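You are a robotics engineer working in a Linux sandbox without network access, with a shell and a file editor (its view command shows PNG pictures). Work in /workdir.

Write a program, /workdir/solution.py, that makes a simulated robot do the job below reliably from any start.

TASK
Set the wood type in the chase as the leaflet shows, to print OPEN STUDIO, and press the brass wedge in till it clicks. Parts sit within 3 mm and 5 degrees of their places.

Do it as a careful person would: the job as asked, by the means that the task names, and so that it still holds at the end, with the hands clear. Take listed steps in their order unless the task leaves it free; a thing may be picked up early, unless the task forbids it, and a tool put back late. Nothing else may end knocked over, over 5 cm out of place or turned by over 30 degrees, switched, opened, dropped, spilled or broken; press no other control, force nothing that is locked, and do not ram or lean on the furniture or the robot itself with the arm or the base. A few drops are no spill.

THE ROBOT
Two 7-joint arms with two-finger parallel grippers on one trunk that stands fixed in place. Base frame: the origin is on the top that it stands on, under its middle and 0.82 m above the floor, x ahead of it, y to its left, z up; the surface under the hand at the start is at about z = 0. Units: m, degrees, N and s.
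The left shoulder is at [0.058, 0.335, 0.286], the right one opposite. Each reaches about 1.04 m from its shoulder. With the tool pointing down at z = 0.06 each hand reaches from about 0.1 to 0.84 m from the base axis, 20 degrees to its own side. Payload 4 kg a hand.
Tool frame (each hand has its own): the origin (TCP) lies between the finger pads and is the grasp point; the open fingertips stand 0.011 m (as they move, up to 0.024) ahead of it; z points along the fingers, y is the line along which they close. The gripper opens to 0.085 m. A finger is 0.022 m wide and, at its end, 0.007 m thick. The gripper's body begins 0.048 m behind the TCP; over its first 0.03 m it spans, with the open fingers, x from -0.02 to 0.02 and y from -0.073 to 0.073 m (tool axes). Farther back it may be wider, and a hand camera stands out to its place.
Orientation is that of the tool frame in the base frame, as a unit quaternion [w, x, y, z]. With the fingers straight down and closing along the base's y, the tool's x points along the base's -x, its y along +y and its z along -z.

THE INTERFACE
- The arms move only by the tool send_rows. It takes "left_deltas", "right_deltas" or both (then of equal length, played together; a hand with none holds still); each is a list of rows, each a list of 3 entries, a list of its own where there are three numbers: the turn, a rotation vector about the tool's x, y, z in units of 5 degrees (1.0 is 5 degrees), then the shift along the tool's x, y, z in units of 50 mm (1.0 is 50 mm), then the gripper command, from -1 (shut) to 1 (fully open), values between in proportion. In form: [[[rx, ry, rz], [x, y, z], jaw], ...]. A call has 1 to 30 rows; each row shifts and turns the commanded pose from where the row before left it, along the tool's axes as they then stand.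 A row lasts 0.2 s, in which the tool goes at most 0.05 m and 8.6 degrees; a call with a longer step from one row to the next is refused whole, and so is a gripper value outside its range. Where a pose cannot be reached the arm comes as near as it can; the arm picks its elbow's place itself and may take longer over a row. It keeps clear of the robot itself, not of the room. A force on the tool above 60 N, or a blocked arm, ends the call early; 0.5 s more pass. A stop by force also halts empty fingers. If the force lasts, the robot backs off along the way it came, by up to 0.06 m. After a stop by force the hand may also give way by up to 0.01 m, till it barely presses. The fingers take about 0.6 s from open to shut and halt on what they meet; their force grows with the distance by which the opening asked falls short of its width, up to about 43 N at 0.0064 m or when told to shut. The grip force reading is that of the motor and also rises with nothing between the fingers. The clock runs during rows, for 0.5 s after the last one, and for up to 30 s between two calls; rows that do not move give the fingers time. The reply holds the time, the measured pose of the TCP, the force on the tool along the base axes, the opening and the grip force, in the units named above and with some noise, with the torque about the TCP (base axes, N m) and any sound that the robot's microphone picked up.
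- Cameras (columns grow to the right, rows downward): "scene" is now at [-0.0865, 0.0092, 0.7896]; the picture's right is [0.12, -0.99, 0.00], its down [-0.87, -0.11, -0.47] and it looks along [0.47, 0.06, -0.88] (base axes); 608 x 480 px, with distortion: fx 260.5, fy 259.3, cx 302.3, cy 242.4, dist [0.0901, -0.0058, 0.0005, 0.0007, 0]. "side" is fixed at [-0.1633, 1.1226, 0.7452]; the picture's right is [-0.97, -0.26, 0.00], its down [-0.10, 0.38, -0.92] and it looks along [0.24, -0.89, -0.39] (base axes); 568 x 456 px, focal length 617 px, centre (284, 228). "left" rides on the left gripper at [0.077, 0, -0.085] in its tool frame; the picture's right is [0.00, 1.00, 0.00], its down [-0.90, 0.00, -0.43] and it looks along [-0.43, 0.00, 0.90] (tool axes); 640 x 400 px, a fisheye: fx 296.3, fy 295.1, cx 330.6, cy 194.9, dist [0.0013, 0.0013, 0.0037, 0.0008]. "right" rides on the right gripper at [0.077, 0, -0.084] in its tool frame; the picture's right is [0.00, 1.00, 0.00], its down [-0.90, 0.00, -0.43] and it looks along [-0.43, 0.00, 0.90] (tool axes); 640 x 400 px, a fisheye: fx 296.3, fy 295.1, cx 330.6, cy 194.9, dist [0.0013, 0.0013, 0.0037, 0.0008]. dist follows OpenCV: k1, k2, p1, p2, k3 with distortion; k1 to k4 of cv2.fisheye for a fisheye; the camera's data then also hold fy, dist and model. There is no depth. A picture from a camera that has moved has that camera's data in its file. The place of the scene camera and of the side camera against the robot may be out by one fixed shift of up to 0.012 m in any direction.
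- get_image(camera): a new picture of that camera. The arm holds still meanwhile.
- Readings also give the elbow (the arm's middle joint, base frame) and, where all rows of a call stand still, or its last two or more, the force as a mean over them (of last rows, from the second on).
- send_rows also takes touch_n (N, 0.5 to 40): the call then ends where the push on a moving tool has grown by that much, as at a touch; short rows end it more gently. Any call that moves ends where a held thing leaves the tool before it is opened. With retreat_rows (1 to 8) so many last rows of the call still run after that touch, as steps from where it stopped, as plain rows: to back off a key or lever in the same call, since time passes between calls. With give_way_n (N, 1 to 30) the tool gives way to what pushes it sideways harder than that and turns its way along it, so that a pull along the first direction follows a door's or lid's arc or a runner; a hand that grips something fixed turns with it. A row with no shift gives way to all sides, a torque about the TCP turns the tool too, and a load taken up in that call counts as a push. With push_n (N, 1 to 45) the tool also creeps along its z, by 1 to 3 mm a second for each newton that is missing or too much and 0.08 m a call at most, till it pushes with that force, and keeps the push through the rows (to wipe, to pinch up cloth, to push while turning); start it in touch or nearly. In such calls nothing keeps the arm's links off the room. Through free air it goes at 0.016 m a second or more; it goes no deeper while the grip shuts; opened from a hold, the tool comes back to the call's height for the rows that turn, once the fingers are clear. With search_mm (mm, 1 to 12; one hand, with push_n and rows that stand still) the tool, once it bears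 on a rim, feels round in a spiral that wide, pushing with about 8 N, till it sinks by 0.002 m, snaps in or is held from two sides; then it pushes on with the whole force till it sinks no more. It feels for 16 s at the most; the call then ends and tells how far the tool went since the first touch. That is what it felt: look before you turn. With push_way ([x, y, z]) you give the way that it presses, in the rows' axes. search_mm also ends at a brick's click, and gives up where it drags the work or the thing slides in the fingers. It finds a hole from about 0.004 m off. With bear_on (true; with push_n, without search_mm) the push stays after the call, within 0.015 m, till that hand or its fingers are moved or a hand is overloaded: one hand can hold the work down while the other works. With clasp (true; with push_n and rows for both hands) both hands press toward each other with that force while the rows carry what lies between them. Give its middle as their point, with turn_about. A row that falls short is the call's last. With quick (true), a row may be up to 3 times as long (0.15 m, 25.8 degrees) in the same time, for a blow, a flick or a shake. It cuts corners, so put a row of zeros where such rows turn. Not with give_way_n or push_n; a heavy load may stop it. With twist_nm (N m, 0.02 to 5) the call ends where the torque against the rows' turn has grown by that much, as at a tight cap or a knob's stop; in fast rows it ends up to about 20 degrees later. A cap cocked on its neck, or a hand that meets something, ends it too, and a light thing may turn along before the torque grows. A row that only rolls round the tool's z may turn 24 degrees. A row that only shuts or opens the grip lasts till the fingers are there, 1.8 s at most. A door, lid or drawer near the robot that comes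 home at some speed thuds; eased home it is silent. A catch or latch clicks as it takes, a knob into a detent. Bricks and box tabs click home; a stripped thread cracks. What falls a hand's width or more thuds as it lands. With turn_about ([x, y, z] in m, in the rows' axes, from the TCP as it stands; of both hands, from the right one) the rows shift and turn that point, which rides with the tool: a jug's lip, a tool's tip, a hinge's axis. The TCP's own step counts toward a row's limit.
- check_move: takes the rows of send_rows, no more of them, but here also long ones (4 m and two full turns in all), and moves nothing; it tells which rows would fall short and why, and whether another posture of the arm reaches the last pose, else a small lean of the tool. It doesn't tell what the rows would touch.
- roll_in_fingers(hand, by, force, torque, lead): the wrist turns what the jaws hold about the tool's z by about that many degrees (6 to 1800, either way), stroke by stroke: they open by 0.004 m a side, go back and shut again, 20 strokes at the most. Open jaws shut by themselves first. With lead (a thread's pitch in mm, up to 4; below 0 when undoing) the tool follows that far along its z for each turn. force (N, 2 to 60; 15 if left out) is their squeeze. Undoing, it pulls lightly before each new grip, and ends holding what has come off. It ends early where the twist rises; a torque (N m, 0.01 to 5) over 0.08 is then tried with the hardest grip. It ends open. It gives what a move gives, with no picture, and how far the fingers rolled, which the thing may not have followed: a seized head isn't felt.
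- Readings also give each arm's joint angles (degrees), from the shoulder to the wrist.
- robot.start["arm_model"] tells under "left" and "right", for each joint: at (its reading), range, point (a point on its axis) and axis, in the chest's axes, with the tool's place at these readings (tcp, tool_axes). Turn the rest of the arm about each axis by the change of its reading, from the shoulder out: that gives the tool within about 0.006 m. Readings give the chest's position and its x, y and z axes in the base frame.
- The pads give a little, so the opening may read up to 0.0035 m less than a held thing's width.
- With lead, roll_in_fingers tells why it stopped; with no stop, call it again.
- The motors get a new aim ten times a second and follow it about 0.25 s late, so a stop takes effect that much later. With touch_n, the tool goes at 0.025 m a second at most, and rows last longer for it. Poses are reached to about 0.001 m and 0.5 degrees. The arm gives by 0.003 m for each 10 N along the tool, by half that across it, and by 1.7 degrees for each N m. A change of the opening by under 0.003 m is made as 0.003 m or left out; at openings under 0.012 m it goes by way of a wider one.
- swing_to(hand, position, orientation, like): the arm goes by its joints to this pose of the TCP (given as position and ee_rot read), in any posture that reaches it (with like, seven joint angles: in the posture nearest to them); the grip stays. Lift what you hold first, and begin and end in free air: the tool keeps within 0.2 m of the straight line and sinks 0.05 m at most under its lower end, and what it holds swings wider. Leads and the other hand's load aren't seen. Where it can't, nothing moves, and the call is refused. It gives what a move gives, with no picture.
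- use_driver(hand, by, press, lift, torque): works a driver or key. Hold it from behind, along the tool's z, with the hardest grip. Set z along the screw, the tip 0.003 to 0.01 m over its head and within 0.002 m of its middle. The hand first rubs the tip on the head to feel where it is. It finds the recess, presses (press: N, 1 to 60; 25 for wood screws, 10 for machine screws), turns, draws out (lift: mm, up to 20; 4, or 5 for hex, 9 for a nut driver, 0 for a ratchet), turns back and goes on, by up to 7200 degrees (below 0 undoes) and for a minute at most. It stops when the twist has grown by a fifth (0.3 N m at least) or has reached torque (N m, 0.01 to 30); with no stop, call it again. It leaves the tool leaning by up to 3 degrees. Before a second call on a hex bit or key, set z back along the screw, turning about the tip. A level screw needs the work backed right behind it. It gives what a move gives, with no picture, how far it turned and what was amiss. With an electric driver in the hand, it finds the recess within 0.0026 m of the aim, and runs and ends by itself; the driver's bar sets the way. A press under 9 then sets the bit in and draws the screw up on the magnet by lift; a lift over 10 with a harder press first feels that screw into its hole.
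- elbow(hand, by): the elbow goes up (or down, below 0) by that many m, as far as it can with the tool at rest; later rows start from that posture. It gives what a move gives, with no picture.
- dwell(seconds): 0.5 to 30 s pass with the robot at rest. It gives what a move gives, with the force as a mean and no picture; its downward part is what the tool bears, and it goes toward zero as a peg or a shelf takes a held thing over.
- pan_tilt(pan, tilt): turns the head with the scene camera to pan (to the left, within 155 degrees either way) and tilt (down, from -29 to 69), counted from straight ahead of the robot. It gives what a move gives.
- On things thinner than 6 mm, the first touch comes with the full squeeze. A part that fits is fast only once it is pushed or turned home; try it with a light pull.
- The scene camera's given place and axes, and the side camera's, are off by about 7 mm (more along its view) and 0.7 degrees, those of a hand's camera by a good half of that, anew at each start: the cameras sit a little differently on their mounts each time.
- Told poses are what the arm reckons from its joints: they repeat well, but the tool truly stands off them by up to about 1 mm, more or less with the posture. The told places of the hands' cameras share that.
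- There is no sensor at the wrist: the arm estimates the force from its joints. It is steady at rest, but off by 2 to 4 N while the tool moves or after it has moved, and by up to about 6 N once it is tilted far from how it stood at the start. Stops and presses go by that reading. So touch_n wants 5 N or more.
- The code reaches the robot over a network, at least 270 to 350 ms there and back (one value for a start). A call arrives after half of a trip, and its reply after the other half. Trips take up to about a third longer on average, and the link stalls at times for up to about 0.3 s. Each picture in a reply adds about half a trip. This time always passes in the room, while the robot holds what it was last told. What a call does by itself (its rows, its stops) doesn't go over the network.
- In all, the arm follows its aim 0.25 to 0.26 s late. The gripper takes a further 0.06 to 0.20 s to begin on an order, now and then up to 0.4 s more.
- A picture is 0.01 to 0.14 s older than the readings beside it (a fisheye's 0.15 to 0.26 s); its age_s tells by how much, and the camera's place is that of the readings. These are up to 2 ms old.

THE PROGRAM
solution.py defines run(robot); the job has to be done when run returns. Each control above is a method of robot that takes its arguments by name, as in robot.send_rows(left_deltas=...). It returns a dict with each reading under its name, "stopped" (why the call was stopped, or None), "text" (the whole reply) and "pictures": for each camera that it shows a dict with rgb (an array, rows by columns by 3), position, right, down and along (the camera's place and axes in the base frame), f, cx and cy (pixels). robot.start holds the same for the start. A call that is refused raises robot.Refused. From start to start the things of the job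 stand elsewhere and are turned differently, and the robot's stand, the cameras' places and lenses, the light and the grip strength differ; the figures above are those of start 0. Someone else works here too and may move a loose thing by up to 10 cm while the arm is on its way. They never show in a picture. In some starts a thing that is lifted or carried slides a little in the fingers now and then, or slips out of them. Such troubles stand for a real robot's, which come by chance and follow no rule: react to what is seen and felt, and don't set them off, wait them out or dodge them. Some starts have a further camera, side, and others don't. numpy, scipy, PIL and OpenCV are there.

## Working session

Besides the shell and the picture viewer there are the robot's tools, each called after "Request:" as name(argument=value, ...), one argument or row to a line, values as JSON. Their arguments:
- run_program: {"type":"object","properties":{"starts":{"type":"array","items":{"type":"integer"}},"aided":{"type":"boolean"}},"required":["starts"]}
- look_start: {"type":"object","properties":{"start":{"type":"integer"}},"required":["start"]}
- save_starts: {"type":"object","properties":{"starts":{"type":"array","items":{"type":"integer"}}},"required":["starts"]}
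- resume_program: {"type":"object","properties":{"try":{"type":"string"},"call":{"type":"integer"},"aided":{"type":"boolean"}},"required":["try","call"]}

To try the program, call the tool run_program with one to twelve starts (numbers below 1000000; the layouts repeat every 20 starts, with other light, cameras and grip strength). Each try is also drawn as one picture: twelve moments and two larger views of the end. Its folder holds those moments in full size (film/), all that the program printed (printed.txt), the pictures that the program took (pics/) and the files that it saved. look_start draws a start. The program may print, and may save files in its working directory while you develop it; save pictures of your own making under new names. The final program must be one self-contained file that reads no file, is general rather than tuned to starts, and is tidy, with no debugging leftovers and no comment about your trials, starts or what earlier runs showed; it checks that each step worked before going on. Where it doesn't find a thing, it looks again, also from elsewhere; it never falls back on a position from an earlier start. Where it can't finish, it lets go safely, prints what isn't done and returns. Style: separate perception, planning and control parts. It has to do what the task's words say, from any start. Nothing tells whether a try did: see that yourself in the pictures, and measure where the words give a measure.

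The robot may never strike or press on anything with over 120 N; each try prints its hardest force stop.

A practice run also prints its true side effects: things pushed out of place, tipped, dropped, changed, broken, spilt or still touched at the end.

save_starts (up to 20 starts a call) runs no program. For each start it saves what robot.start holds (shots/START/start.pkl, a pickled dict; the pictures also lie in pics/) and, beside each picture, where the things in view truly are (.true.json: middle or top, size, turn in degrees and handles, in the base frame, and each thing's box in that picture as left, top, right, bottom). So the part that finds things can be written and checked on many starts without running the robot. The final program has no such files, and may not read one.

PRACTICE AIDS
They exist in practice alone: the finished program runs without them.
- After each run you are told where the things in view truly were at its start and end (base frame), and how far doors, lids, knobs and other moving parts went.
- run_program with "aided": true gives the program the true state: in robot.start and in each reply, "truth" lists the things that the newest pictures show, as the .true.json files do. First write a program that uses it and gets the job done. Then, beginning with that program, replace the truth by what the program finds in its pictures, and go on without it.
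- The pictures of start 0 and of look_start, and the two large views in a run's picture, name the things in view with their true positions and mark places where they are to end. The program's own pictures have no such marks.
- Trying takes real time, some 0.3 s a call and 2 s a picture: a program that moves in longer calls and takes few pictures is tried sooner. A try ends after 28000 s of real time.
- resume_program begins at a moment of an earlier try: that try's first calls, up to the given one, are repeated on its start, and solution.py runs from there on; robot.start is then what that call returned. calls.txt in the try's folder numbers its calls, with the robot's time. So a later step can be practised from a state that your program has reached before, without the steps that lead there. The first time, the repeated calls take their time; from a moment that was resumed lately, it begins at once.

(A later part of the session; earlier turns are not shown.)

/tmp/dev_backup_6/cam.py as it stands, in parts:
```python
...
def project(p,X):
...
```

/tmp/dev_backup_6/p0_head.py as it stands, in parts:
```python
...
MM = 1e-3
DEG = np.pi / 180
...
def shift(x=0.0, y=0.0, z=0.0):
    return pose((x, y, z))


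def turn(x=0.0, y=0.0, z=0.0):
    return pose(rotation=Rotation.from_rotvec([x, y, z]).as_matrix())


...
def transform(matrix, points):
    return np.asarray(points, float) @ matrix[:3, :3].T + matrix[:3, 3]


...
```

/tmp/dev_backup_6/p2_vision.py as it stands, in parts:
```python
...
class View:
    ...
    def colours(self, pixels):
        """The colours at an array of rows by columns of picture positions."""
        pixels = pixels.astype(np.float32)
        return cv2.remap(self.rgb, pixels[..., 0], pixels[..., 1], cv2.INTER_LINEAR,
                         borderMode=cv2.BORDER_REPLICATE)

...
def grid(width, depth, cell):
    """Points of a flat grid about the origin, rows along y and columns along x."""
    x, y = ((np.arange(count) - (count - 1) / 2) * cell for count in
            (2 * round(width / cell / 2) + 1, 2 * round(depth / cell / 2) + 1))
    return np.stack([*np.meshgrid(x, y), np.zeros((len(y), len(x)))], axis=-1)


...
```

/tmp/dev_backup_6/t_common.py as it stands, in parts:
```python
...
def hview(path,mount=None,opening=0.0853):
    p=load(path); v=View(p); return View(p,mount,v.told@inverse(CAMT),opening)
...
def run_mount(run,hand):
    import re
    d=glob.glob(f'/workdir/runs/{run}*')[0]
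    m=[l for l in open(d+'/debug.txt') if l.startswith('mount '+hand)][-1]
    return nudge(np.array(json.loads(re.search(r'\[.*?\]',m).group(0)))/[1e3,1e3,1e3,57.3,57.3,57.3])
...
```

Request:
run_program(
  starts=[51,52,53,54,55,56,57,58,59,60],
  aided=false,
)

```text
start 51: the program ran to its end; ended at 885 s after 493 calls; force stops 0; side effects: none; picture: runs/032_start51/film.png
truly, at the start (base frame, m): type chase middle [0.271, 0.0, 0.034], turned -90.0 degrees; letter o block middle [0.271, 0.22, 0.038], turned -90.0 degrees; letter p block middle [0.343, 0.35, 0.038], turned -90.0 degrees; letter e block middle [0.199, 0.155, 0.038], turned -90.0 degrees; letter n block middle [0.271, 0.285, 0.038], turned -90.0 degrees; letter s block middle [0.199, 0.35, 0.038], turned -90.0 degrees; letter t block middle [0.343, 0.155, 0.038], turned -90.0 degrees; letter u block middle [0.343, 0.285, 0.038], turned -90.0 degrees; letter d block middle [0.199, 0.285, 0.038], turned -90.0 degrees; letter i block middle [0.271, 0.155, 0.038], turned -90.0 degrees; letter o block middle [0.199, 0.22, 0.038], turned -90.0 degrees; end spacer middle [0.341, -0.175, 0.036], turned -90.0 degrees; spacing strip middle [0.266, -0.26, 0.036], turned -90.0 degrees; locking wedge middle [0.201, -0.26, 0.037], turned -90.0 degrees; type setting leaflet middle [0.488, -0.105, 0.143], turned -95.0 degrees; filbert brush middle [0.598, 0.253, 0.144], turned 126.0 degrees
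truly, at the end (base frame, m): type chase middle [0.271, 0.0, 0.034], turned -90.0 degrees; letter o block middle [0.31, -0.068, 0.042], turned -90.0 degrees; letter p block middle [0.31, -0.038, 0.042], turned -90.0 degrees; letter e block middle [0.31, -0.008, 0.042], turned -90.0 degrees; letter n block middle [0.31, 0.022, 0.042], turned -90.0 degrees; letter s block middle [0.254, -0.068, 0.042], turned -90.0 degrees; letter t block middle [0.254, -0.038, 0.042], turned -90.0 degrees; letter u block middle [0.254, -0.008, 0.042], turned -90.0 degrees; letter d block middle [0.254, 0.022, 0.042], turned -90.0 degrees; letter i block middle [0.254, 0.044, 0.042], turned -90.0 degrees; letter o block middle [0.254, 0.066, 0.042], turned -90.0 degrees; end spacer middle [0.31, 0.059, 0.04], turned -90.0 degrees; spacing strip middle [0.282, 0.0, 0.04], turned -90.0 degrees; locking wedge middle [0.222, 0.0, 0.042], turned -90.0 degrees; paint tube middle [0.188, 0.492, 0.011], turned 91.0 degrees; hair dryer power switch middle [0.434, -0.577, 0.065], turned to -0.0 degrees (shut 0.0, open 50.0)
truly, parts that move: medium bottle pump slides from 0 (shut) to 14 (open) mm: -0 at the start, -0 to -0 on the way, -0 at the end; hair dryer power switch turns from 0 (shut) to 50 (open) degrees: -0 at the start, -0 to -0 on the way, -0 at the end
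another try: the left arm stopped on its way: stopped in row 9 (left hand): the held thing left the tool; the commanded pose is now the measured one
O has slipped out of the fingers
O is set
P is set
E is set
N is set
another try: spacer is not where it was
spacer is set
strip is set
S is set
T is set
U is set
D is set
another try: the right arm stopped on its way: stopped in row 4 (right hand): the held thing left the tool; the commanded pose is now the measured one
I has slipped out of the fingers
I is set
O is set
OPEN STUDIO is set and the wedge has clicked home

start 52: the program ran to its end; ended at 941 s after 494 calls; force stops 0; side effects: none; picture: runs/032_start52/film.png
truly, at the start (base frame, m): type chase middle [0.3, 0.088, 0.034], turned -87.0 degrees; letter o block middle [0.289, 0.308, 0.038], turned -87.0 degrees; letter p block middle [0.354, 0.441, 0.038], turned -87.0 degrees; letter e block middle [0.22, 0.239, 0.038], turned -87.0 degrees; letter n block middle [0.285, 0.373, 0.038], turned -87.0 degrees; letter s block middle [0.21, 0.434, 0.038], turned -87.0 degrees; letter t block middle [0.364, 0.247, 0.038], turned -87.0 degrees; letter u block middle [0.357, 0.377, 0.038], turned -87.0 degrees; letter d block middle [0.213, 0.369, 0.038], turned -87.0 degrees; letter i block middle [0.292, 0.243, 0.038], turned -87.0 degrees; letter o block middle [0.217, 0.304, 0.038], turned -87.0 degrees; end spacer middle [0.379, -0.083, 0.036], turned -87.0 degrees; spacing strip middle [0.308, -0.172, 0.036], turned -87.0 degrees; locking wedge middle [0.243, -0.175, 0.037], turned -87.0 degrees; type setting leaflet middle [0.53, -0.08, 0.143], turned -93.0 degrees; type board middle [0.3, 0.088, 0.013], turned -87.0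 degrees
truly, at the end (base frame, m): type chase middle [0.3, 0.088, 0.034], turned -87.0 degrees; letter o block middle [0.341, 0.022, 0.042], turned -87.0 degrees; letter p block middle [0.341, 0.052, 0.042], turned -87.0 degrees; letter e block middle [0.339, 0.082, 0.042], turned -87.0 degrees; letter n block middle [0.337, 0.112, 0.042], turned -87.0 degrees; letter s block middle [0.21, 0.434, 0.038], turned -87.0 degrees; letter t block middle [0.364, 0.247, 0.038], turned -87.0 degrees; letter u block middle [0.357, 0.377, 0.038], turned -87.0 degrees; letter d block middle [0.213, 0.369, 0.038], turned -87.0 degrees; letter i block middle [0.292, 0.247, 0.038], turned -97.0 degrees; letter o block middle [0.217, 0.304, 0.038], turned -87.0 degrees; end spacer middle [0.336, 0.149, 0.04], turned -87.0 degrees; spacing strip middle [0.334, -0.171, 0.034], turned -87.0 degrees; locking wedge middle [0.243, -0.175, 0.037], turned -87.0 degrees; paint tube middle [0.238, 0.592, 0.011], turned 91.0 degrees; tube cap middle [0.238, 0.521, 0.021], turned 91.0 degrees
truly, parts that move: hair dryer power switch turns from 0 (shut) to 50 (open) degrees: -0 at the start, -0 to -0 on the way, -0 at the end
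O is set
P is set
another try: E met something on its way into the chase
another try: E met something on its way into the chase
another try: the right arm stopped on its way: stopped in row 5 (right hand): the held thing left the tool; the commanded pose is now the measured one
E has slipped out of the fingers
E lies tilted by 180 degrees
moving E to a better place
E lies tilted by 90 degrees
moving E to a better place
E is set
moving N to a better place
another try: N slipped in the fingers
N has slipped out of the fingers
moving N to a better place
N is set
spacer is set
another try: strip slipped in the fingers
strip has slipped out of the fingers
strip lies tilted by 90 degrees
not done, because strip can't be taken up as it lies; still to be set: strip, S, T, U, D, I, O, wedge

start 53: the program ran to its end; ended at 847 s after 506 calls; force stops 0; side effects: none; picture: runs/032_start53/film.png
truly, at the start (base frame, m): type chase middle [0.306, 0.026, 0.034], turned -90.0 degrees; letter o block middle [0.304, 0.246, 0.038], turned -90.0 degrees; letter p block middle [0.375, 0.377, 0.038], turned -90.0 degrees; letter e block middle [0.233, 0.181, 0.038], turned -90.0 degrees; letter n block middle [0.304, 0.311, 0.038], turned -90.0 degrees; letter s block middle [0.231, 0.376, 0.038], turned -90.0 degrees; letter t block middle [0.377, 0.182, 0.038], turned -90.0 degrees; letter u block middle [0.376, 0.312, 0.038], turned -90.0 degrees; letter d block middle [0.232, 0.311, 0.038], turned -90.0 degrees; letter i block middle [0.305, 0.181, 0.038], turned -90.0 degrees; letter o block middle [0.232, 0.246, 0.038], turned -90.0 degrees; end spacer middle [0.377, -0.148, 0.036], turned -90.0 degrees; spacing strip middle [0.302, -0.234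, 0.036], turned -90.0 degrees; locking wedge middle [0.237, -0.234, 0.037], turned -90.0 degrees; filbert brush middle [0.648, 0.303, 0.144], turned 126.0 degrees; round brush middle [0.638, 0.265, 0.114], turned -162.0 degrees
truly, at the end (base frame, m): type chase middle [0.306, 0.026, 0.034], turned -90.0 degrees; letter o block middle [0.345, -0.042, 0.042], turned -90.0 degrees; letter p block middle [0.345, -0.012, 0.042], turned -90.0 degrees; letter e block middle [0.345, 0.018, 0.042], turned -90.0 degrees; letter n block middle [0.345, 0.049, 0.042], turned -90.0 degrees; letter s block middle [0.289, -0.042, 0.042], turned -90.0 degrees; letter t block middle [0.289, -0.012, 0.042], turned -90.0 degrees; letter u block middle [0.288, 0.018, 0.042], turned -90.0 degrees; letter d block middle [0.288, 0.048, 0.042], turned -90.0 degrees; letter i block middle [0.288, 0.071, 0.042], turned -90.0 degrees; letter o block middle [0.288, 0.094, 0.042], turned -90.0 degrees; end spacer middle [0.344, 0.087, 0.04], turned -90.0 degrees; spacing strip middle [0.317, 0.026, 0.04], turned -90.0 degrees; locking wedge middle [0.257, 0.026, 0.042], turned -90.0 degrees; paint tube middle [0.238, 0.542, 0.011], turned 91.0 degrees; paint tube middle [0.286, 0.542, 0.011], turned 91.0 degrees
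another try: O is not where it was
moving O to a better place
O is set
P is set
E is set
N is set
spacer is set
strip is set
moving S to a better place
S is set
T is set
U is set
D is set
I is set
O is set
OPEN STUDIO is set and the wedge has clicked home

start 54: the program ran to its end; ended at 712 s after 425 calls; force stops 0; side effects: none; picture: runs/032_start54/film.png
truly, at the start (base frame, m): type chase middle [0.305, 0.043, 0.034], turned -89.0 degrees; letter o block middle [0.303, 0.263, 0.038], turned -89.0 degrees; letter p block middle [0.374, 0.394, 0.038], turned -89.0 degrees; letter e block middle [0.232, 0.198, 0.038], turned -89.0 degrees; letter n block middle [0.302, 0.328, 0.038], turned -89.0 degrees; letter s block middle [0.23, 0.393, 0.038], turned -89.0 degrees; letter t block middle [0.376, 0.199, 0.038], turned -89.0 degrees; letter u block middle [0.374, 0.329, 0.038], turned -89.0 degrees; letter d block middle [0.23, 0.328, 0.038], turned -89.0 degrees; letter i block middle [0.304, 0.198, 0.038], turned -89.0 degrees; letter o block middle [0.231, 0.263, 0.038], turned -89.0 degrees; end spacer middle [0.377, -0.131, 0.036], turned -89.0 degrees; spacing strip middle [0.303, -0.217, 0.036], turned -89.0 degrees; locking wedge middle [0.238, -0.217, 0.037], turned -89.0 degrees; type setting leaflet middle [0.543, -0.072, 0.143], turned -93.0 degrees; filbert brush middle [0.648, 0.303, 0.144], turned 126.0 degrees
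truly, at the end (base frame, m): type chase middle [0.305, 0.043, 0.034], turned -89.0 degrees; letter o block middle [0.345, -0.024, 0.042], turned -89.0 degrees; letter p block middle [0.345, 0.006, 0.042], turned -89.0 degrees; letter e block middle [0.344, 0.036, 0.042], turned -89.0 degrees; letter n block middle [0.344, 0.066, 0.042], turned -89.0 degrees; letter s block middle [0.289, -0.025, 0.042], turned -89.0 degrees; letter t block middle [0.289, 0.005, 0.042], turned -89.0 degrees; letter u block middle [0.288, 0.035, 0.042], turned -89.0 degrees; letter d block middle [0.288, 0.065, 0.042], turned -89.0 degrees; letter i block middle [0.288, 0.087, 0.042], turned -89.0 degrees; letter o block middle [0.288, 0.11, 0.042], turned -89.0 degrees; end spacer middle [0.344, 0.103, 0.04], turned -89.0 degrees; spacing strip middle [0.316, 0.043, 0.04], turned -89.0 degrees; locking wedge middle [0.257, 0.042, 0.042], turned -89.0 degrees; paint tube middle [0.238, 0.542, 0.011], turned 91.0 degrees; paint tube middle [0.286, 0.542, 0.011], turned 91.0 degrees
O is set
P is set
E is set
N is set
spacer is set
strip is set
moving S to a better place
S is set
T is set
U is set
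D is set
I is set
O is set
OPEN STUDIO is set and the wedge has clicked home

start 55: the program ran to its end; ended at 801 s after 470 calls; force stops 0; side effects: none; picture: runs/032_start55/film.png
truly, at the start (base frame, m): type chase middle [0.271, 0.0, 0.034], turned -90.0 degrees; letter o block middle [0.271, 0.22, 0.038], turned -90.0 degrees; letter p block middle [0.343, 0.35, 0.038], turned -90.0 degrees; letter e block middle [0.199, 0.155, 0.038], turned -90.0 degrees; letter n block middle [0.271, 0.285, 0.038], turned -90.0 degrees; letter s block middle [0.199, 0.35, 0.038], turned -90.0 degrees; letter t block middle [0.343, 0.155, 0.038], turned -90.0 degrees; letter u block middle [0.343, 0.285, 0.038], turned -90.0 degrees; letter d block middle [0.199, 0.285, 0.038], turned -90.0 degrees; letter i block middle [0.271, 0.155, 0.038], turned -90.0 degrees; letter o block middle [0.199, 0.22, 0.038], turned -90.0 degrees; end spacer middle [0.341, -0.175, 0.036], turned -90.0 degrees; spacing strip middle [0.266, -0.26, 0.036], turned -90.0 degrees; locking wedge middle [0.201, -0.26, 0.037], turned -90.0 degrees; filbert brush middle [0.598, 0.253, 0.144], turned 126.0 degrees; type setting leaflet middle [0.485, -0.089, 0.143], turned -94.0 degrees
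truly, at the end (base frame, m): type chase middle [0.271, 0.0, 0.034], turned -90.0 degrees; letter o block middle [0.31, -0.068, 0.042], turned -90.0 degrees; letter p block middle [0.31, -0.038, 0.042], turned -90.0 degrees; letter e block middle [0.31, -0.008, 0.042], turned -90.0 degrees; letter n block middle [0.31, 0.022, 0.042], turned -90.0 degrees; letter s block middle [0.254, -0.068, 0.042], turned -90.0 degrees; letter t block middle [0.254, -0.038, 0.042], turned -90.0 degrees; letter u block middle [0.254, -0.008, 0.042], turned -90.0 degrees; letter d block middle [0.254, 0.022, 0.042], turned -90.0 degrees; letter i block middle [0.254, 0.044, 0.042], turned -90.0 degrees; letter o block middle [0.254, 0.066, 0.042], turned -90.0 degrees; end spacer middle [0.31, 0.059, 0.04], turned -90.0 degrees; spacing strip middle [0.282, -0.001, 0.04], turned -90.0 degrees; locking wedge middle [0.222, 0.0, 0.042], turned -90.0 degrees; paint tube middle [0.188, 0.492, 0.011], turned 91.0 degrees; hair dryer power switch middle [0.434, -0.577, 0.065], turned to -0.0 degrees (shut 0.0, open 50.0)
truly, parts that move: hair dryer power switch turns from 0 (shut) to 50 (open) degrees: -0 at the start, -0 to -0 on the way, -0 at the end
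O is set
another try: P is not where it was
moving P to a better place
P is set
E is set
N is set
spacer is set
strip is set
S is set
T is set
U is set
D is set
I is set
O is set
OPEN STUDIO is set and the wedge has clicked home

start 56: the program ran to its end; ended at 795 s after 452 calls; force stops 0; side effects: none; picture: runs/032_start56/film.png
truly, at the start (base frame, m): type chase middle [0.296, 0.1, 0.034], turned -89.0 degrees; letter o block middle [0.291, 0.32, 0.038], turned -89.0 degrees; letter p block middle [0.359, 0.452, 0.038], turned -89.0 degrees; letter e block middle [0.22, 0.253, 0.038], turned -89.0 degrees; letter n block middle [0.289, 0.385, 0.038], turned -89.0 degrees; letter s block middle [0.215, 0.448, 0.038], turned -89.0 degrees; letter t block middle [0.364, 0.257, 0.038], turned -89.0 degrees; letter u block middle [0.361, 0.387, 0.038], turned -89.0 degrees; letter d block middle [0.217, 0.383, 0.038], turned -89.0 degrees; letter i block middle [0.292, 0.255, 0.038], turned -89.0 degrees; letter o block middle [0.219, 0.318, 0.038], turned -89.0 degrees; end spacer middle [0.371, -0.073, 0.036], turned -89.0 degrees; spacing strip middle [0.298, -0.16, 0.036], turned -89.0 degrees; locking wedge middle [0.233, -0.161, 0.037], turned -89.0 degrees; medium bottle pump middle [0.66, 0.485, 0.163], slid to -0.0 (shut 0.0, open 0.014); type setting leaflet middle [0.532, -0.059, 0.143], turned -94.0 degrees
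truly, at the end (base frame, m): type chase middle [0.296, 0.1, 0.034], turned -89.0 degrees; letter o block middle [0.337, 0.033, 0.042], turned -89.0 degrees; letter p block middle [0.336, 0.063, 0.042], turned -89.0 degrees; letter e block middle [0.336, 0.093, 0.042], turned -89.0 degrees; letter n block middle [0.335, 0.124, 0.042], turned -89.0 degrees; letter s block middle [0.28, 0.032, 0.042], turned -88.0 degrees; letter t block middle [0.28, 0.062, 0.042], turned -88.0 degrees; letter u block middle [0.279, 0.092, 0.042], turned -88.0 degrees; letter d block middle [0.279, 0.122, 0.042], turned -88.0 degrees; letter i block middle [0.278, 0.144, 0.042], turned -88.0 degrees; letter o block middle [0.278, 0.167, 0.042], turned -89.0 degrees; end spacer middle [0.334, 0.162, 0.04], turned -89.0 degrees; spacing strip middle [0.307, 0.101, 0.04], turned -89.0 degrees; locking wedge middle [0.248, 0.099, 0.042], turned -89.0 degrees; paint tube middle [0.238, 0.592, 0.011], turned 91.0 degrees; tube cap middle [0.238, 0.521, 0.021], turned 91.0 degrees
truly, parts that move: medium bottle pump slides from 0 (shut) to 14 (open) mm: -0 at the start, -0 to -0 on the way, -0 at the end
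O is set
P is set
E is set
moving N to a better place
N is set
spacer is set
strip is set
moving S to a better place
S is set
T is set
U is set
moving D to a better place
D is set
I is set
O is set
OPEN STUDIO is set and the wedge has clicked home

start 57: the program ran to its end; ended at 935 s after 571 calls; force stops 0; side effects: none; picture: runs/032_start57/film.png
truly, at the start (base frame, m): type chase middle [0.31, -0.013, 0.034], turned -91.0 degrees; letter o block middle [0.313, 0.207, 0.038], turned -91.0 degrees; letter p block middle [0.387, 0.337, 0.038], turned -91.0 degrees; letter e block middle [0.24, 0.143, 0.038], turned -91.0 degrees; letter n block middle [0.314, 0.272, 0.038], turned -91.0 degrees; letter s block middle [0.243, 0.338, 0.038], turned -91.0 degrees; letter t block middle [0.384, 0.142, 0.038], turned -91.0 degrees; letter u block middle [0.386, 0.272, 0.038], turned -91.0 degrees; letter d block middle [0.242, 0.273, 0.038], turned -91.0 degrees; letter i block middle [0.312, 0.142, 0.038], turned -91.0 degrees; letter o block middle [0.241, 0.208, 0.038], turned -91.0 degrees; end spacer middle [0.378, -0.188, 0.036], turned -91.0 degrees; spacing strip middle [0.302, -0.272, 0.036], turned -91.0 degrees; locking wedge middle [0.237, -0.272, 0.037], turned -91.0 degrees; type setting leaflet middle [0.526, -0.149, 0.143], turned -90.0 degrees; letter l block middle [0.385, 0.207, 0.038], turned -91.0 degrees
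truly, at the end (base frame, m): type chase middle [0.31, -0.013, 0.034], turned -91.0 degrees; letter o block middle [0.349, -0.081, 0.042], turned -91.0 degrees; letter p block middle [0.349, -0.051, 0.042], turned -91.0 degrees; letter e block middle [0.349, -0.021, 0.042], turned -91.0 degrees; letter n block middle [0.35, 0.009, 0.042], turned -91.0 degrees; letter s block middle [0.292, -0.08, 0.042], turned -91.0 degrees; letter t block middle [0.293, -0.05, 0.042], turned -91.0 degrees; letter u block middle [0.293, -0.02, 0.042], turned -91.0 degrees; letter d block middle [0.294, 0.01, 0.042], turned -91.0 degrees; letter i block middle [0.294, 0.032, 0.042], turned -90.0 degrees; letter o block middle [0.294, 0.054, 0.042], turned -91.0 degrees; end spacer middle [0.35, 0.047, 0.04], turned -91.0 degrees; spacing strip middle [0.321, -0.013, 0.04], turned -91.0 degrees; locking wedge middle [0.262, -0.012, 0.042], turned -90.0 degrees; paint tube middle [0.238, 0.492, 0.011], turned 91.0 degrees; sponge middle [0.273, -0.475, 0.018]
O is set
P is set
E is set
another try: N is not where it was
moving N to a better place
N is set
spacer is set
strip is set
S is set
T is set
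U is set
D is set
I is set
O is set
OPEN STUDIO is set and the wedge has clicked home

start 58: the program ran to its end; ended at 740 s after 446 calls; force stops 0; side effects: none; picture: runs/032_start58/film.png
truly, at the start (base frame, m): type chase middle [0.293, 0.005, 0.034], turned -89.0 degrees; letter o block middle [0.289, 0.225, 0.038], turned -89.0 degrees; letter p block middle [0.358, 0.357, 0.038], turned -89.0 degrees; letter e block middle [0.218, 0.159, 0.038], turned -89.0 degrees; letter n block middle [0.288, 0.29, 0.038], turned -89.0 degrees; letter s block middle [0.214, 0.354, 0.038], turned -89.0 degrees; letter t block middle [0.362, 0.162, 0.038], turned -89.0 degrees; letter u block middle [0.36, 0.292, 0.038], turned -89.0 degrees; letter d block middle [0.216, 0.289, 0.038], turned -89.0 degrees; letter i block middle [0.29, 0.16, 0.038], turned -89.0 degrees; letter o block middle [0.217, 0.224, 0.038], turned -89.0 degrees; end spacer middle [0.367, -0.168, 0.036], turned -89.0 degrees; spacing strip middle [0.294, -0.255, 0.036], turned -89.0 degrees; locking wedge middle [0.229, -0.256, 0.037], turned -89.0 degrees; type setting leaflet middle [0.522, -0.149, 0.143], turned -88.0 degrees; filbert brush middle [0.648, 0.253, 0.144], turned 126.0 degrees
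truly, at the end (base frame, m): type chase middle [0.294, 0.005, 0.034], turned -89.0 degrees; letter o block middle [0.334, -0.062, 0.042], turned -89.0 degrees; letter p block middle [0.334, -0.032, 0.042], turned -89.0 degrees; letter e block middle [0.333, -0.002, 0.042], turned -89.0 degrees; letter n block middle [0.332, 0.028, 0.042], turned -89.0 degrees; letter s block middle [0.278, -0.063, 0.042], turned -89.0 degrees; letter t block middle [0.277, -0.033, 0.042], turned -89.0 degrees; letter u block middle [0.277, -0.004, 0.042], turned -89.0 degrees; letter d block middle [0.276, 0.026, 0.042], turned -89.0 degrees; letter i block middle [0.276, 0.049, 0.042], turned -89.0 degrees; letter o block middle [0.275, 0.071, 0.042], turned -89.0 degrees; end spacer middle [0.331, 0.065, 0.04], turned -89.0 degrees; spacing strip middle [0.305, 0.005, 0.04], turned -89.0 degrees; locking wedge middle [0.245, 0.004, 0.042], turned -89.0 degrees; paint tube middle [0.238, 0.492, 0.011], turned 91.0 degrees; sponge middle [0.273, -0.475, 0.018]
another try: O is not where it was
moving O to a better place
O is set
P is set
E is set
N is set
spacer is set
strip is set
S is set
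T is set
U is set
D is set
I is set
O is set
OPEN STUDIO is set and the wedge has clicked home

start 59: the program ran to its end; ended at 843 s after 486 calls; force stops 0; side effects: none; picture: runs/032_start59/film.png
truly, at the start (base frame, m): type chase middle [0.268, 0.043, 0.034], turned -90.0 degrees; letter o block middle [0.268, 0.263, 0.038], turned -90.0 degrees; letter p block middle [0.339, 0.393, 0.038], turned -90.0 degrees; letter e block middle [0.196, 0.198, 0.038], turned -90.0 degrees; letter n block middle [0.267, 0.328, 0.038], turned -90.0 degrees; letter s block middle [0.195, 0.393, 0.038], turned -90.0 degrees; letter t block middle [0.34, 0.198, 0.038], turned -90.0 degrees; letter u block middle [0.339, 0.328, 0.038], turned -90.0 degrees; letter d block middle [0.195, 0.328, 0.038], turned -90.0 degrees; letter i block middle [0.268, 0.198, 0.038], turned -90.0 degrees; letter o block middle [0.196, 0.263, 0.038], turned -90.0 degrees; end spacer middle [0.338, -0.132, 0.036], turned -90.0 degrees; spacing strip middle [0.263, -0.217, 0.036], turned -90.0 degrees; locking wedge middle [0.198, -0.217, 0.037], turned -90.0 degrees; filbert brush middle [0.598, 0.303, 0.144], turned 126.0 degrees; medium bottle pump middle [0.61, 0.435, 0.163], slid to -0.0 (shut 0.0, open 0.014)
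truly, at the end (base frame, m): type chase middle [0.268, 0.043, 0.034], turned -90.0 degrees; letter o block middle [0.307, -0.025, 0.042], turned -90.0 degrees; letter p block middle [0.307, 0.005, 0.042], turned -90.0 degrees; letter e block middle [0.307, 0.035, 0.042], turned -90.0 degrees; letter n block middle [0.307, 0.065, 0.042], turned -90.0 degrees; letter s block middle [0.25, -0.025, 0.042], turned -90.0 degrees; letter t block middle [0.25, 0.005, 0.042], turned -90.0 degrees; letter u block middle [0.25, 0.035, 0.042], turned -90.0 degrees; letter d block middle [0.251, 0.065, 0.042], turned -90.0 degrees; letter i block middle [0.251, 0.087, 0.042], turned -90.0 degrees; letter o block middle [0.25, 0.11, 0.042], turned -90.0 degrees; end spacer middle [0.307, 0.104, 0.04], turned -90.0 degrees; spacing strip middle [0.279, 0.043, 0.04], turned -90.0 degrees; locking wedge middle [0.219, 0.043, 0.042], turned -90.0 degrees; paint tube middle [0.188, 0.542, 0.011], turned 91.0 degrees; paint tube middle [0.236, 0.542, 0.011], turned 91.0 degrees
truly, parts that move: medium bottle pump slides from 0 (shut) to 14 (open) mm: -0 at the start, -0 to -0 on the way, -0 at the end; hair dryer power switch turns from 0 (shut) to 50 (open) degrees: -0 at the start, -0 to -0 on the way, -0 at the end
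O is set
P is set
E is set
N is set
spacer is set
strip is set
moving S to a better place
S is set
T is set
U is set
moving D to a better place
D is set
I is set
O is set
OPEN STUDIO is set and the wedge has clicked home

start 60: the program ran to its end; ended at 795 s after 488 calls; force stops 0; side effects: none; picture: runs/032_start60/film.png
truly, at the start (base frame, m): type chase middle [0.29, -0.013, 0.034], turned -92.0 degrees; letter o block middle [0.298, 0.207, 0.038], turned -92.0 degrees; letter p block middle [0.375, 0.334, 0.038], turned -92.0 degrees; letter e block middle [0.223, 0.145, 0.038], turned -92.0 degrees; letter n block middle [0.3, 0.272, 0.038], turned -92.0 degrees; letter s block middle [0.231, 0.34, 0.038], turned -92.0 degrees; letter t block middle [0.367, 0.139, 0.038], turned -92.0 degrees; letter u block middle [0.372, 0.269, 0.038], turned -92.0 degrees; letter d block middle [0.228, 0.275, 0.038], turned -92.0 degrees; letter i block middle [0.295, 0.142, 0.038], turned -92.0 degrees; letter o block middle [0.226, 0.21, 0.038], turned -92.0 degrees; end spacer middle [0.353, -0.19, 0.036], turned -92.0 degrees; spacing strip middle [0.275, -0.272, 0.036], turned -92.0 degrees; locking wedge middle [0.21, -0.27, 0.037], turned -92.0 degrees; type setting leaflet middle [0.52, -0.134, 0.143], turned -91.0 degrees; filbert brush middle [0.648, 0.253, 0.144], turned 126.0 degrees
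truly, at the end (base frame, m): type chase middle [0.29, -0.013, 0.034], turned -92.0 degrees; letter o block middle [0.326, -0.082, 0.042], turned -92.0 degrees; letter p block middle [0.327, -0.052, 0.042], turned -92.0 degrees; letter e block middle [0.328, -0.022, 0.042], turned -92.0 degrees; letter n block middle [0.329, 0.008, 0.042], turned -92.0 degrees; letter s block middle [0.27, -0.08, 0.042], turned -92.0 degrees; letter t block middle [0.271, -0.05, 0.042], turned -92.0 degrees; letter u block middle [0.272, -0.02, 0.042], turned -92.0 degrees; letter d block middle [0.273, 0.01, 0.042], turned -92.0 degrees; letter i block middle [0.274, 0.032, 0.042], turned -92.0 degrees; letter o block middle [0.275, 0.054, 0.042], turned -92.0 degrees; end spacer middle [0.331, 0.046, 0.04], turned -92.0 degrees; spacing strip middle [0.301, -0.013, 0.04], turned -92.0 degrees; locking wedge middle [0.241, -0.011, 0.042], turned -92.0 degrees; paint tube middle [0.238, 0.492, 0.011], turned 91.0 degrees; sponge middle [0.273, -0.475, 0.018]
O is set
P is set
E is set
N is set
spacer is set
strip is set
S is set
T is set
U is set
another try: D is not where it was
another try: the left arm stopped on its way: it fell short
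D is set
I is set
moving O to a better place
O is set
OPEN STUDIO is set and the wedge has clicked home
```

```bash
cd /workdir/dev; tail -32 ../runs/032_start52/debug.txt | grep -v "^check\|^hit\|^refit" | sed 's/ J\[.*//; s/ e\[[^]]*\]//; s/ F\[[^]]*\]//' | cut -c1-120; tail -22 ../runs/032_start52/calls.txt | tr '\n' ';'; cat > t34.py <<'E'
from t_common import *
d='/workdir/runs/032_start52'
P=sorted(glob.glob(d+'/pics/*right.png'))[-4:]
ims=[]
for p in P:
    v=hview(p,run_mount('032_start52','right'))
    g=transform(shift(0.334,-0.171,0.042)@turn(z=-87*DEG),grid(0.2,0.05,0.16*MM))
    ims.append((255*(v.colours(v.project(g))/255)**0.75).astype('uint8')[::-1])
cv2.imwrite('/workdir/pics/v.png',np.vstack(ims)[:,:,::-1])
E
python3 t34.py
```

```text
move 876.2 r [309.0, -155.0, 230.1] w85.1   
move 879.1 r [314.4, -159.0, 222.3] w85.1   
move 881.4 r [313.6, -158.7, 221.9] w85.1 elbow -0.046  
move 883.7 r [321.4, -163.7, 210.0] w85.1   
box 3 [ 333.4 -170.8   34. ] 0.68 0.68
relief [(90, 0), (90, 0), (90, 0), (90, 0)]
move 905.7 r [334.5, -88.7, 150.0] w85.1   
move 909.0 r [343.9, -160.1, 149.9] w85.1   
move 912.6 r [332.0, -159.9, 150.6] w85.1   
move 914.7 r [331.8, -160.6, 150.4] w85.1 elbow 0.073  
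move 916.9 r [323.5, -160.3, 149.9] w85.1   
move 920.2 r [332.6, -89.3, 150.2] w85.1   
box 4 [ 333.6 -170.    34. ] 0.74 0.75
relief [(90, 0), (90, 0), (90, 0), (90, 0)]
## strip lies tilted by 90 degrees
## not done, because strip can't be taken up as it lies; still to be set: strip, S, T, U, D, I, O, wedge
move 937.0 r [308.8, -418.9, 222.3] w85.1   
move 938.9 r [308.9, -418.4, 222.2] w85.1 elbow 0.055  
move 941.0 r [299.7, -550.6, 250.6] w85.1   
473 877.2 s check_move;474 879.1 s send_rows;475 881.4 s elbow;476 883.7 s send_rows;477 884.2 s get_image;478 903.8 s check_move;479 905.7 s send_rows;480 906.1 s get_image;481 906.7 s check_move;482 909.0 s send_rows;483 909.4 s get_image;484 910.2 s check_move;485 912.6 s send_rows;486 914.7 s elbow;487 916.9 s send_rows;488 917.3 s get_image;489 917.9 s check_move;490 920.2 s send_rows;491 920.6 s get_image;492 937.0 s send_rows;493 938.9 s elbow;494 941.0 s send_rows;
```

View /workdir/pics/v.png

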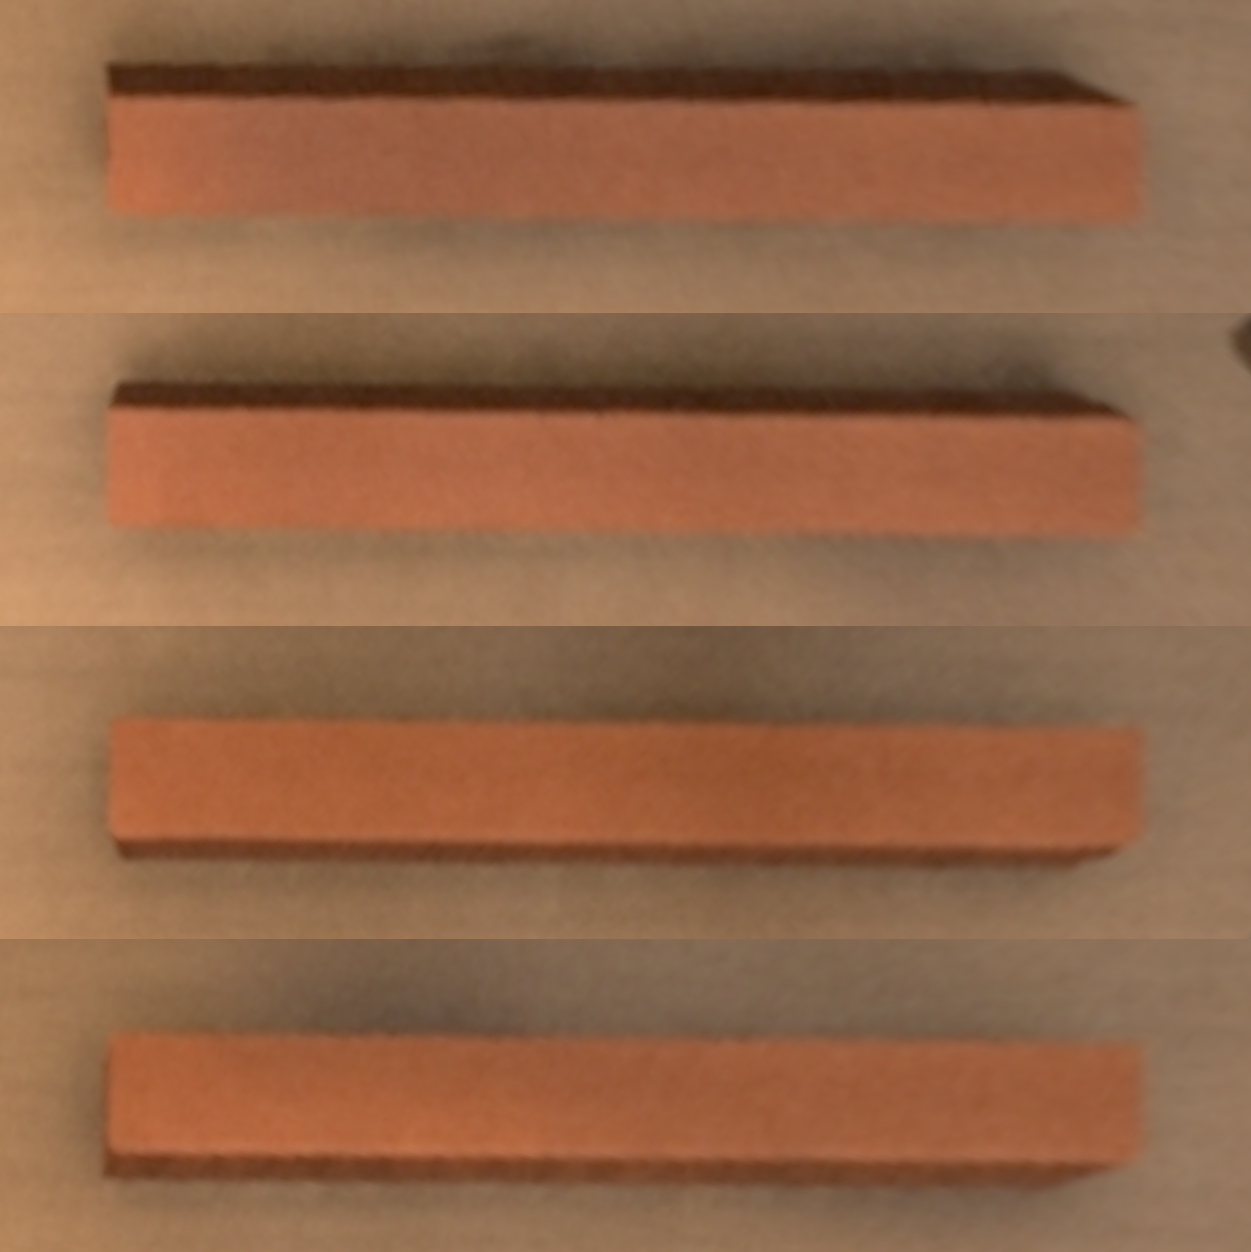

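```bash
cd /workdir/dev; wc -l p[0-9]_*.py; cat build.sh; diff -rq /tmp/dev_backup_6 /workdir/dev | head
```

```text
    86 p0_head.py
   157 p1_shapes.py
   298 p2_vision.py
   247 p3_world.py
   178 p4_fallen.py
   431 p5_plan.py
   181 p6_arm.py
   514 p7_job.py
  2092 total
#!/bin/bash
cd /workdir/dev
if [ "$1" = final ]; then cat p[0-9]_*.py | grep -v '^ *DEBUG(' > ../solution.py; else cat p[0-9]_*.py debug.py > ../solution.py; fi
python3 -c "import sys; sys.dont_write_bytecode=True; sys.path.insert(0,'/workdir'); import solution"
Only in /workdir/dev: t34.py
```

```bash
cd /workdir/dev; cat p0_head.py p1_shapes.py
```

```text
"""Set wood type in a chase to print OPEN STUDIO and lock it with the brass wedge.

Lengths are in metres and angles in radians unless a name says otherwise.  A pose is a 4 x 4
matrix.  Every part has its own frame: origin in the middle of its foot, x along the line of
type (to the right), y toward the head of the letters, z up.
"""
import functools
import itertools
from dataclasses import dataclass, field

import cv2
import numpy as np
from scipy.ndimage import gaussian_filter, maximum_filter, minimum_filter
from scipy.spatial import ConvexHull
from scipy.spatial.transform import Rotation

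MM = 1e-3
DEG = np.pi / 180
CORNERS = np.array(list(itertools.product((-0.5, 0.5), repeat=3)))      # of a unit box


# ======================================================================================
# Geometry
# ======================================================================================

def pose(position=(0, 0, 0), rotation=None):
    matrix = np.eye(4)
    matrix[:3, 3] = position
    if rotation is not None:
        matrix[:3, :3] = rotation
    return matrix


def shift(x=0.0, y=0.0, z=0.0):
    return pose((x, y, z))


def turn(x=0.0, y=0.0, z=0.0):
    return pose(rotation=Rotation.from_rotvec([x, y, z]).as_matrix())


def nudge(step):
    """The pose of a shift and a rotation vector, given as six numbers."""
    return shift(*step[:3]) @ turn(*step[3:])


def step_between(start, end):
    """The six numbers that lead from one pose to another, in the axes of the first."""
    change = inverse(start) @ end
    return np.r_[change[:3, 3], Rotation.from_matrix(change[:3, :3]).as_rotvec()]


def inverse(matrix):
    return pose(-matrix[:3, :3].T @ matrix[:3, 3], matrix[:3, :3].T)


def transform(matrix, points):
    return np.asarray(points, float) @ matrix[:3, :3].T + matrix[:3, 3]


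def heading(matrix):
    return np.arctan2(matrix[1, 0], matrix[0, 0])


def tilt(matrix):
    return np.arccos(np.clip(matrix[2, 2], -1, 1))


def level(matrix, height):
    """The same place and heading, standing upright at the given height."""
    return shift(*matrix[:2, 3], height) @ turn(z=heading(matrix))


def unit(vectors):
    return vectors / np.maximum(np.linalg.norm(vectors, axis=-1, keepdims=True), 1e-12)


def hull(points):
    """The convex outline of points as seen from above."""
    return cv2.convexHull(np.float32(points[:, :2]))[:, 0]


def rectangle(width, depth, x=0.0, y=0.0):
    return np.array([[-1, -1], [1, -1], [1, 1], [-1, 1]]) * [width / 2, depth / 2] + [x, y]


# ======================================================================================
# The things of the job: solid models, and the layout that the leaflet shows
# ======================================================================================

HIDDEN, BOARD, WOOD, INK, IRON, STEEL, RED, BROWN, BRASS = range(9)
LOG_COLOUR = np.log([[100, 100, 100], [150, 95, 55], [175, 113, 48], [65, 47, 39], [80, 61, 51],
                     [185, 139, 98], [215, 45, 25], [160, 68, 28], [195, 122, 32]])
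HUES = {BRASS: [-0.3, 1.2, -0.75], BROWN: [1, -1, 0]}       # these stand out by their hue alone

BOARD_SIZE = np.array([780, 220]) * MM       # the chase starts in its middle
BOARD_TOP = 26 * MM
BED = 4 * MM                    # the bed of the chase and the top of its walls, over its foot
WALL_TOP = 15 * MM
INSIDE = np.array([166, 118]) * MM
FINGER_WIDTH = 22 * MM

TAB = (60, 8, 22.5)             # length, width and top of the wedge's handle, in mm
STROKE = 5.5
GLYPHS = {  # middle lines of the strokes in mm, mirrored as they are seen on the blocks
    "O": [[(5.6, 15.2), (10.2, 10.4), (10.2, -10.4), (5.6, -15.2), (-5.6, -15.2),
           (-10.2, -10.4), (-10.2, 10.4), (-5.6, 15.2), (5.6, 15.2)]],
    "P": [[(10.2, -18), (10.2, 15.2), (-5.6, 15.2), (-10.2, 10.4), (-10.2, 2.7), (-5.6, -2.3),
           (10.2, -2.3)]],
    "E": [[(-12.9, 15.2), (10.2, 15.2), (10.2, -15.2), (-12.9, -15.2)], [(-8.9, 0), (10.2, 0)]],
    "N": [[(-10.2, 18), (-10.2, -18)], [(10.2, 18), (10.2, -18)], [(-10.2, -16), (10.2, 16)]],
    "S": [[(-12, 8.4), (-5.6, 15.2), (5.6, 15.2), (10.2, 10.4), (10.2, 4.6), (5.7, 0.8),
           (-5.7, -0.8), (-10.2, -4.6), (-10.2, -10.4), (-5.6, -15.2), (5.6, -15.2), (12, -8.4)]],
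    "T": [[(-12.9, 15.2), (12.9, 15.2)], [(0, 15.2), (0, -18)]],
    "U": [[(-10.2, 18), (-10.2, -10.4), (-5.6, -15.2), (5.6, -15.2), (10.2, -10.4), (10.2, 18)]],
    "D": [[(10.2, 15.2), (10.2, -15.2), (-5.6, -15.2), (-10.2, -10.4), (-10.2, 10.4),
           (-5.6, 15.2), (10.2, 15.2)]],
    "I": [[(0, 18), (0, -18)]],
    "L": [[(10.2, 18), (10.2, -15.2), (-12.9, -15.2)]],
    "R": [[(10.2, -18), (10.2, 15.2), (-5.6, 15.2), (-10.2, 10.4), (-10.2, 4.2), (-5.6, -0.8),
           (10.2, -0.8)], [(-0.9, -0.8), (-11.1, -17.5)]],
}


class Solid:
    """A convex solid of one material, lofted through outlines given as (corners, height) in mm."""

    def __init__(self, material, *outlines):
        self.material = material
        rings = [np.c_[corners, np.full(len(corners), height)] * MM for corners, height in outlines]
        self.corners = np.concatenate(rings)
        self.planes = np.unique(np.round(ConvexHull(self.corners).equations, 7), axis=0)
        self.edges = [edge for ring in rings for edge in zip(ring, np.roll(ring, -1, axis=0))]
        self.edges += [edge for low, high in zip(rings, rings[1:]) for edge in zip(low, high)]

    def depth(self, origin, rays):
        """How far each ray runs till it enters the solid; infinity where it misses."""
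        slope = rays @ self.planes[:, :3].T
        gap = -(self.planes[:, :3] @ origin + self.planes[:, 3])
        cut = gap / np.where(np.abs(slope) < 1e-12, 1e-12, slope)
        enter = np.where(slope <= -1e-12, cut, 0).max(axis=1)
        leave = np.where(slope > -1e-12, cut, np.inf).min(axis=1)
        return np.where(enter < leave, enter, np.inf)


def prism(material, corners, low, high):
    return Solid(material, (corners, low), (corners, high))


class Shape:
    """A thing made of solids, with points along its edges for matching it to pictures.

    key is the material that marks it out against the material ground; size is that of its
    body without any relief, and symmetric tells that a half turn leaves it the same.
    """

    def __init__(self, name, solids, size, key, ground, symmetric=False, spacing=1.5):
        self.name, self.solids, self.key, self.ground = name, solids, key, ground
        self.size, self.symmetric = np.array(size) * MM, symmetric
        corners = np.concatenate([solid.corners for solid in solids])
        self.height = corners[:, 2].max()
        self.extent = np.r_[self.size[:2], self.height]
        self.middle = (corners.min(axis=0) + corners.max(axis=0)) / 2
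        self.radius = np.linalg.norm(corners - self.middle, axis=1).max()
        points, tangents = [], []
        for start, end in (edge for solid in solids for edge in solid.edges):
            count = int(np.linalg.norm(end - start) / (spacing * MM)) - 1
            for share in np.arange(1, count + 1) / (count + 1) if count > 0 else ():
                points.append(start + share * (end - start))
                tangents.append(unit(end - start))
        self.points, self.tangents = np.array(points), np.array(tangents)


def stroke_outlines(line):
    """The four corners of each straight piece of a stroke, mitred where pieces meet."""
    line = np.array(line, float)
    normals = unit(np.diff(line, axis=0)) @ [[0, 1], [-1, 0]]
    closed = np.allclose(line[0], line[-1])
    before = np.vstack([normals[-1 if closed else 0], normals])
    after = np.vstack([normals, normals[0 if closed else -1]])
    mitre = (before + after) / (1 + (before * after).sum(axis=1, keepdims=True)) * STROKE / 2
    left, right = line + mitre, line - mitre
    return [np.array([left[i], left[i + 1], right[i + 1], right[i]]) for i in range(len(normals))]


def letter_shape(letter):
    width = 14 if letter == "I" else 30
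    solids = [prism(WOOD, rectangle(width, 40), 0, 20)]
    solids += [prism(INK, corners, 20, 23) for line in GLYPHS[letter]
               for corners in stroke_outlines(line)]
    return Shape(letter, solids, (width, 40, 20), INK, WOOD, symmetric=letter in "OISN")


def chase_shape():
    solids = [prism(STEEL, rectangle(226, 178), 0, 4), prism(RED, rectangle(50, 8, 0, 67), 14.5, 15.1)]
    for width, depth, x, y in ((198, 16, 0, 67), (198, 16, 0, -67), (16, 150, 91, 0), (16, 150, -91, 0)):
        foot = rectangle(width, depth, x, y)
        solids.append(Solid(IRON, (foot, 4), (foot, 13.5), (rectangle(width - 3, depth - 3, x, y), 15)))
    return Shape("chase", solids, (226, 178, 15), IRON, STEEL, spacing=3)


def spacing_shape(name, width, depth):
    body = rectangle(width, depth)
    solids = [Solid(BROWN, (rectangle(width - 2, depth - 2), 0), (body, 1.5), (body, 19))]
    return Shape(name, solids, (width, depth, 19), BROWN, BOARD, symmetric=True)


def wedge_shape():
    body = rectangle(164, 20)
    solids = [Solid(BRASS, (rectangle(160, 15), 0), (body, 6), (body, 12.5)),
              prism(BRASS, rectangle(*TAB[:2]), 12.5, TAB[2])]
    return Shape("wedge", solids, (164, 20, 12.5), BRASS, BOARD, symmetric=True, spacing=2)


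def gripper_shape(opening):
    """The fingers and their links in the tool frame, a little oversize: what they hide."""
    half, tip = opening / MM / 2, fingertip(opening) / MM
    solids = [prism(HIDDEN, rectangle(42, 156), -130, tip - 62)]
    for side in (-1, 1):
        for width, thickness, back in ((24, 9, -1), (28, 18, 17), (42, 50, 36)):
            corners = rectangle(width, thickness, 0, side * (half - 1 + thickness / 2))
            solids.append(prism(HIDDEN, corners, tip - 62, tip - back))
    return Shape("gripper", solids, (42, 156, 0), HIDDEN, HIDDEN, spacing=1000)


def fingertip(opening):
    """How far the fingertips stand ahead of the tool's origin; they swing on links."""
    link = 57.15 * MM
    return 24.4 * MM - link + np.sqrt(link ** 2 - (opening / 2 - 6 * MM) ** 2)


LETTERS = [letter_shape(letter) for letter in GLYPHS]
CHASE = chase_shape()
SPACER = spacing_shape("spacer", 44, 40)
STRIP = spacing_shape("strip", 165, 16)
WEDGE = wedge_shape()
SHAPES = {shape.name: shape for shape in LETTERS + [SPACER, STRIP, WEDGE]}
KINDS = (LETTERS, [SPACER], [STRIP], [WEDGE])       # shapes that are searched for together

# The leaflet's lines, from the red mark toward the robot; each is set from right to left.
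LINES = (("O", "P", "E", "N", "spacer"), ("strip",), ("S", "T", "U", "D", "I", "O"), ("wedge",))
```

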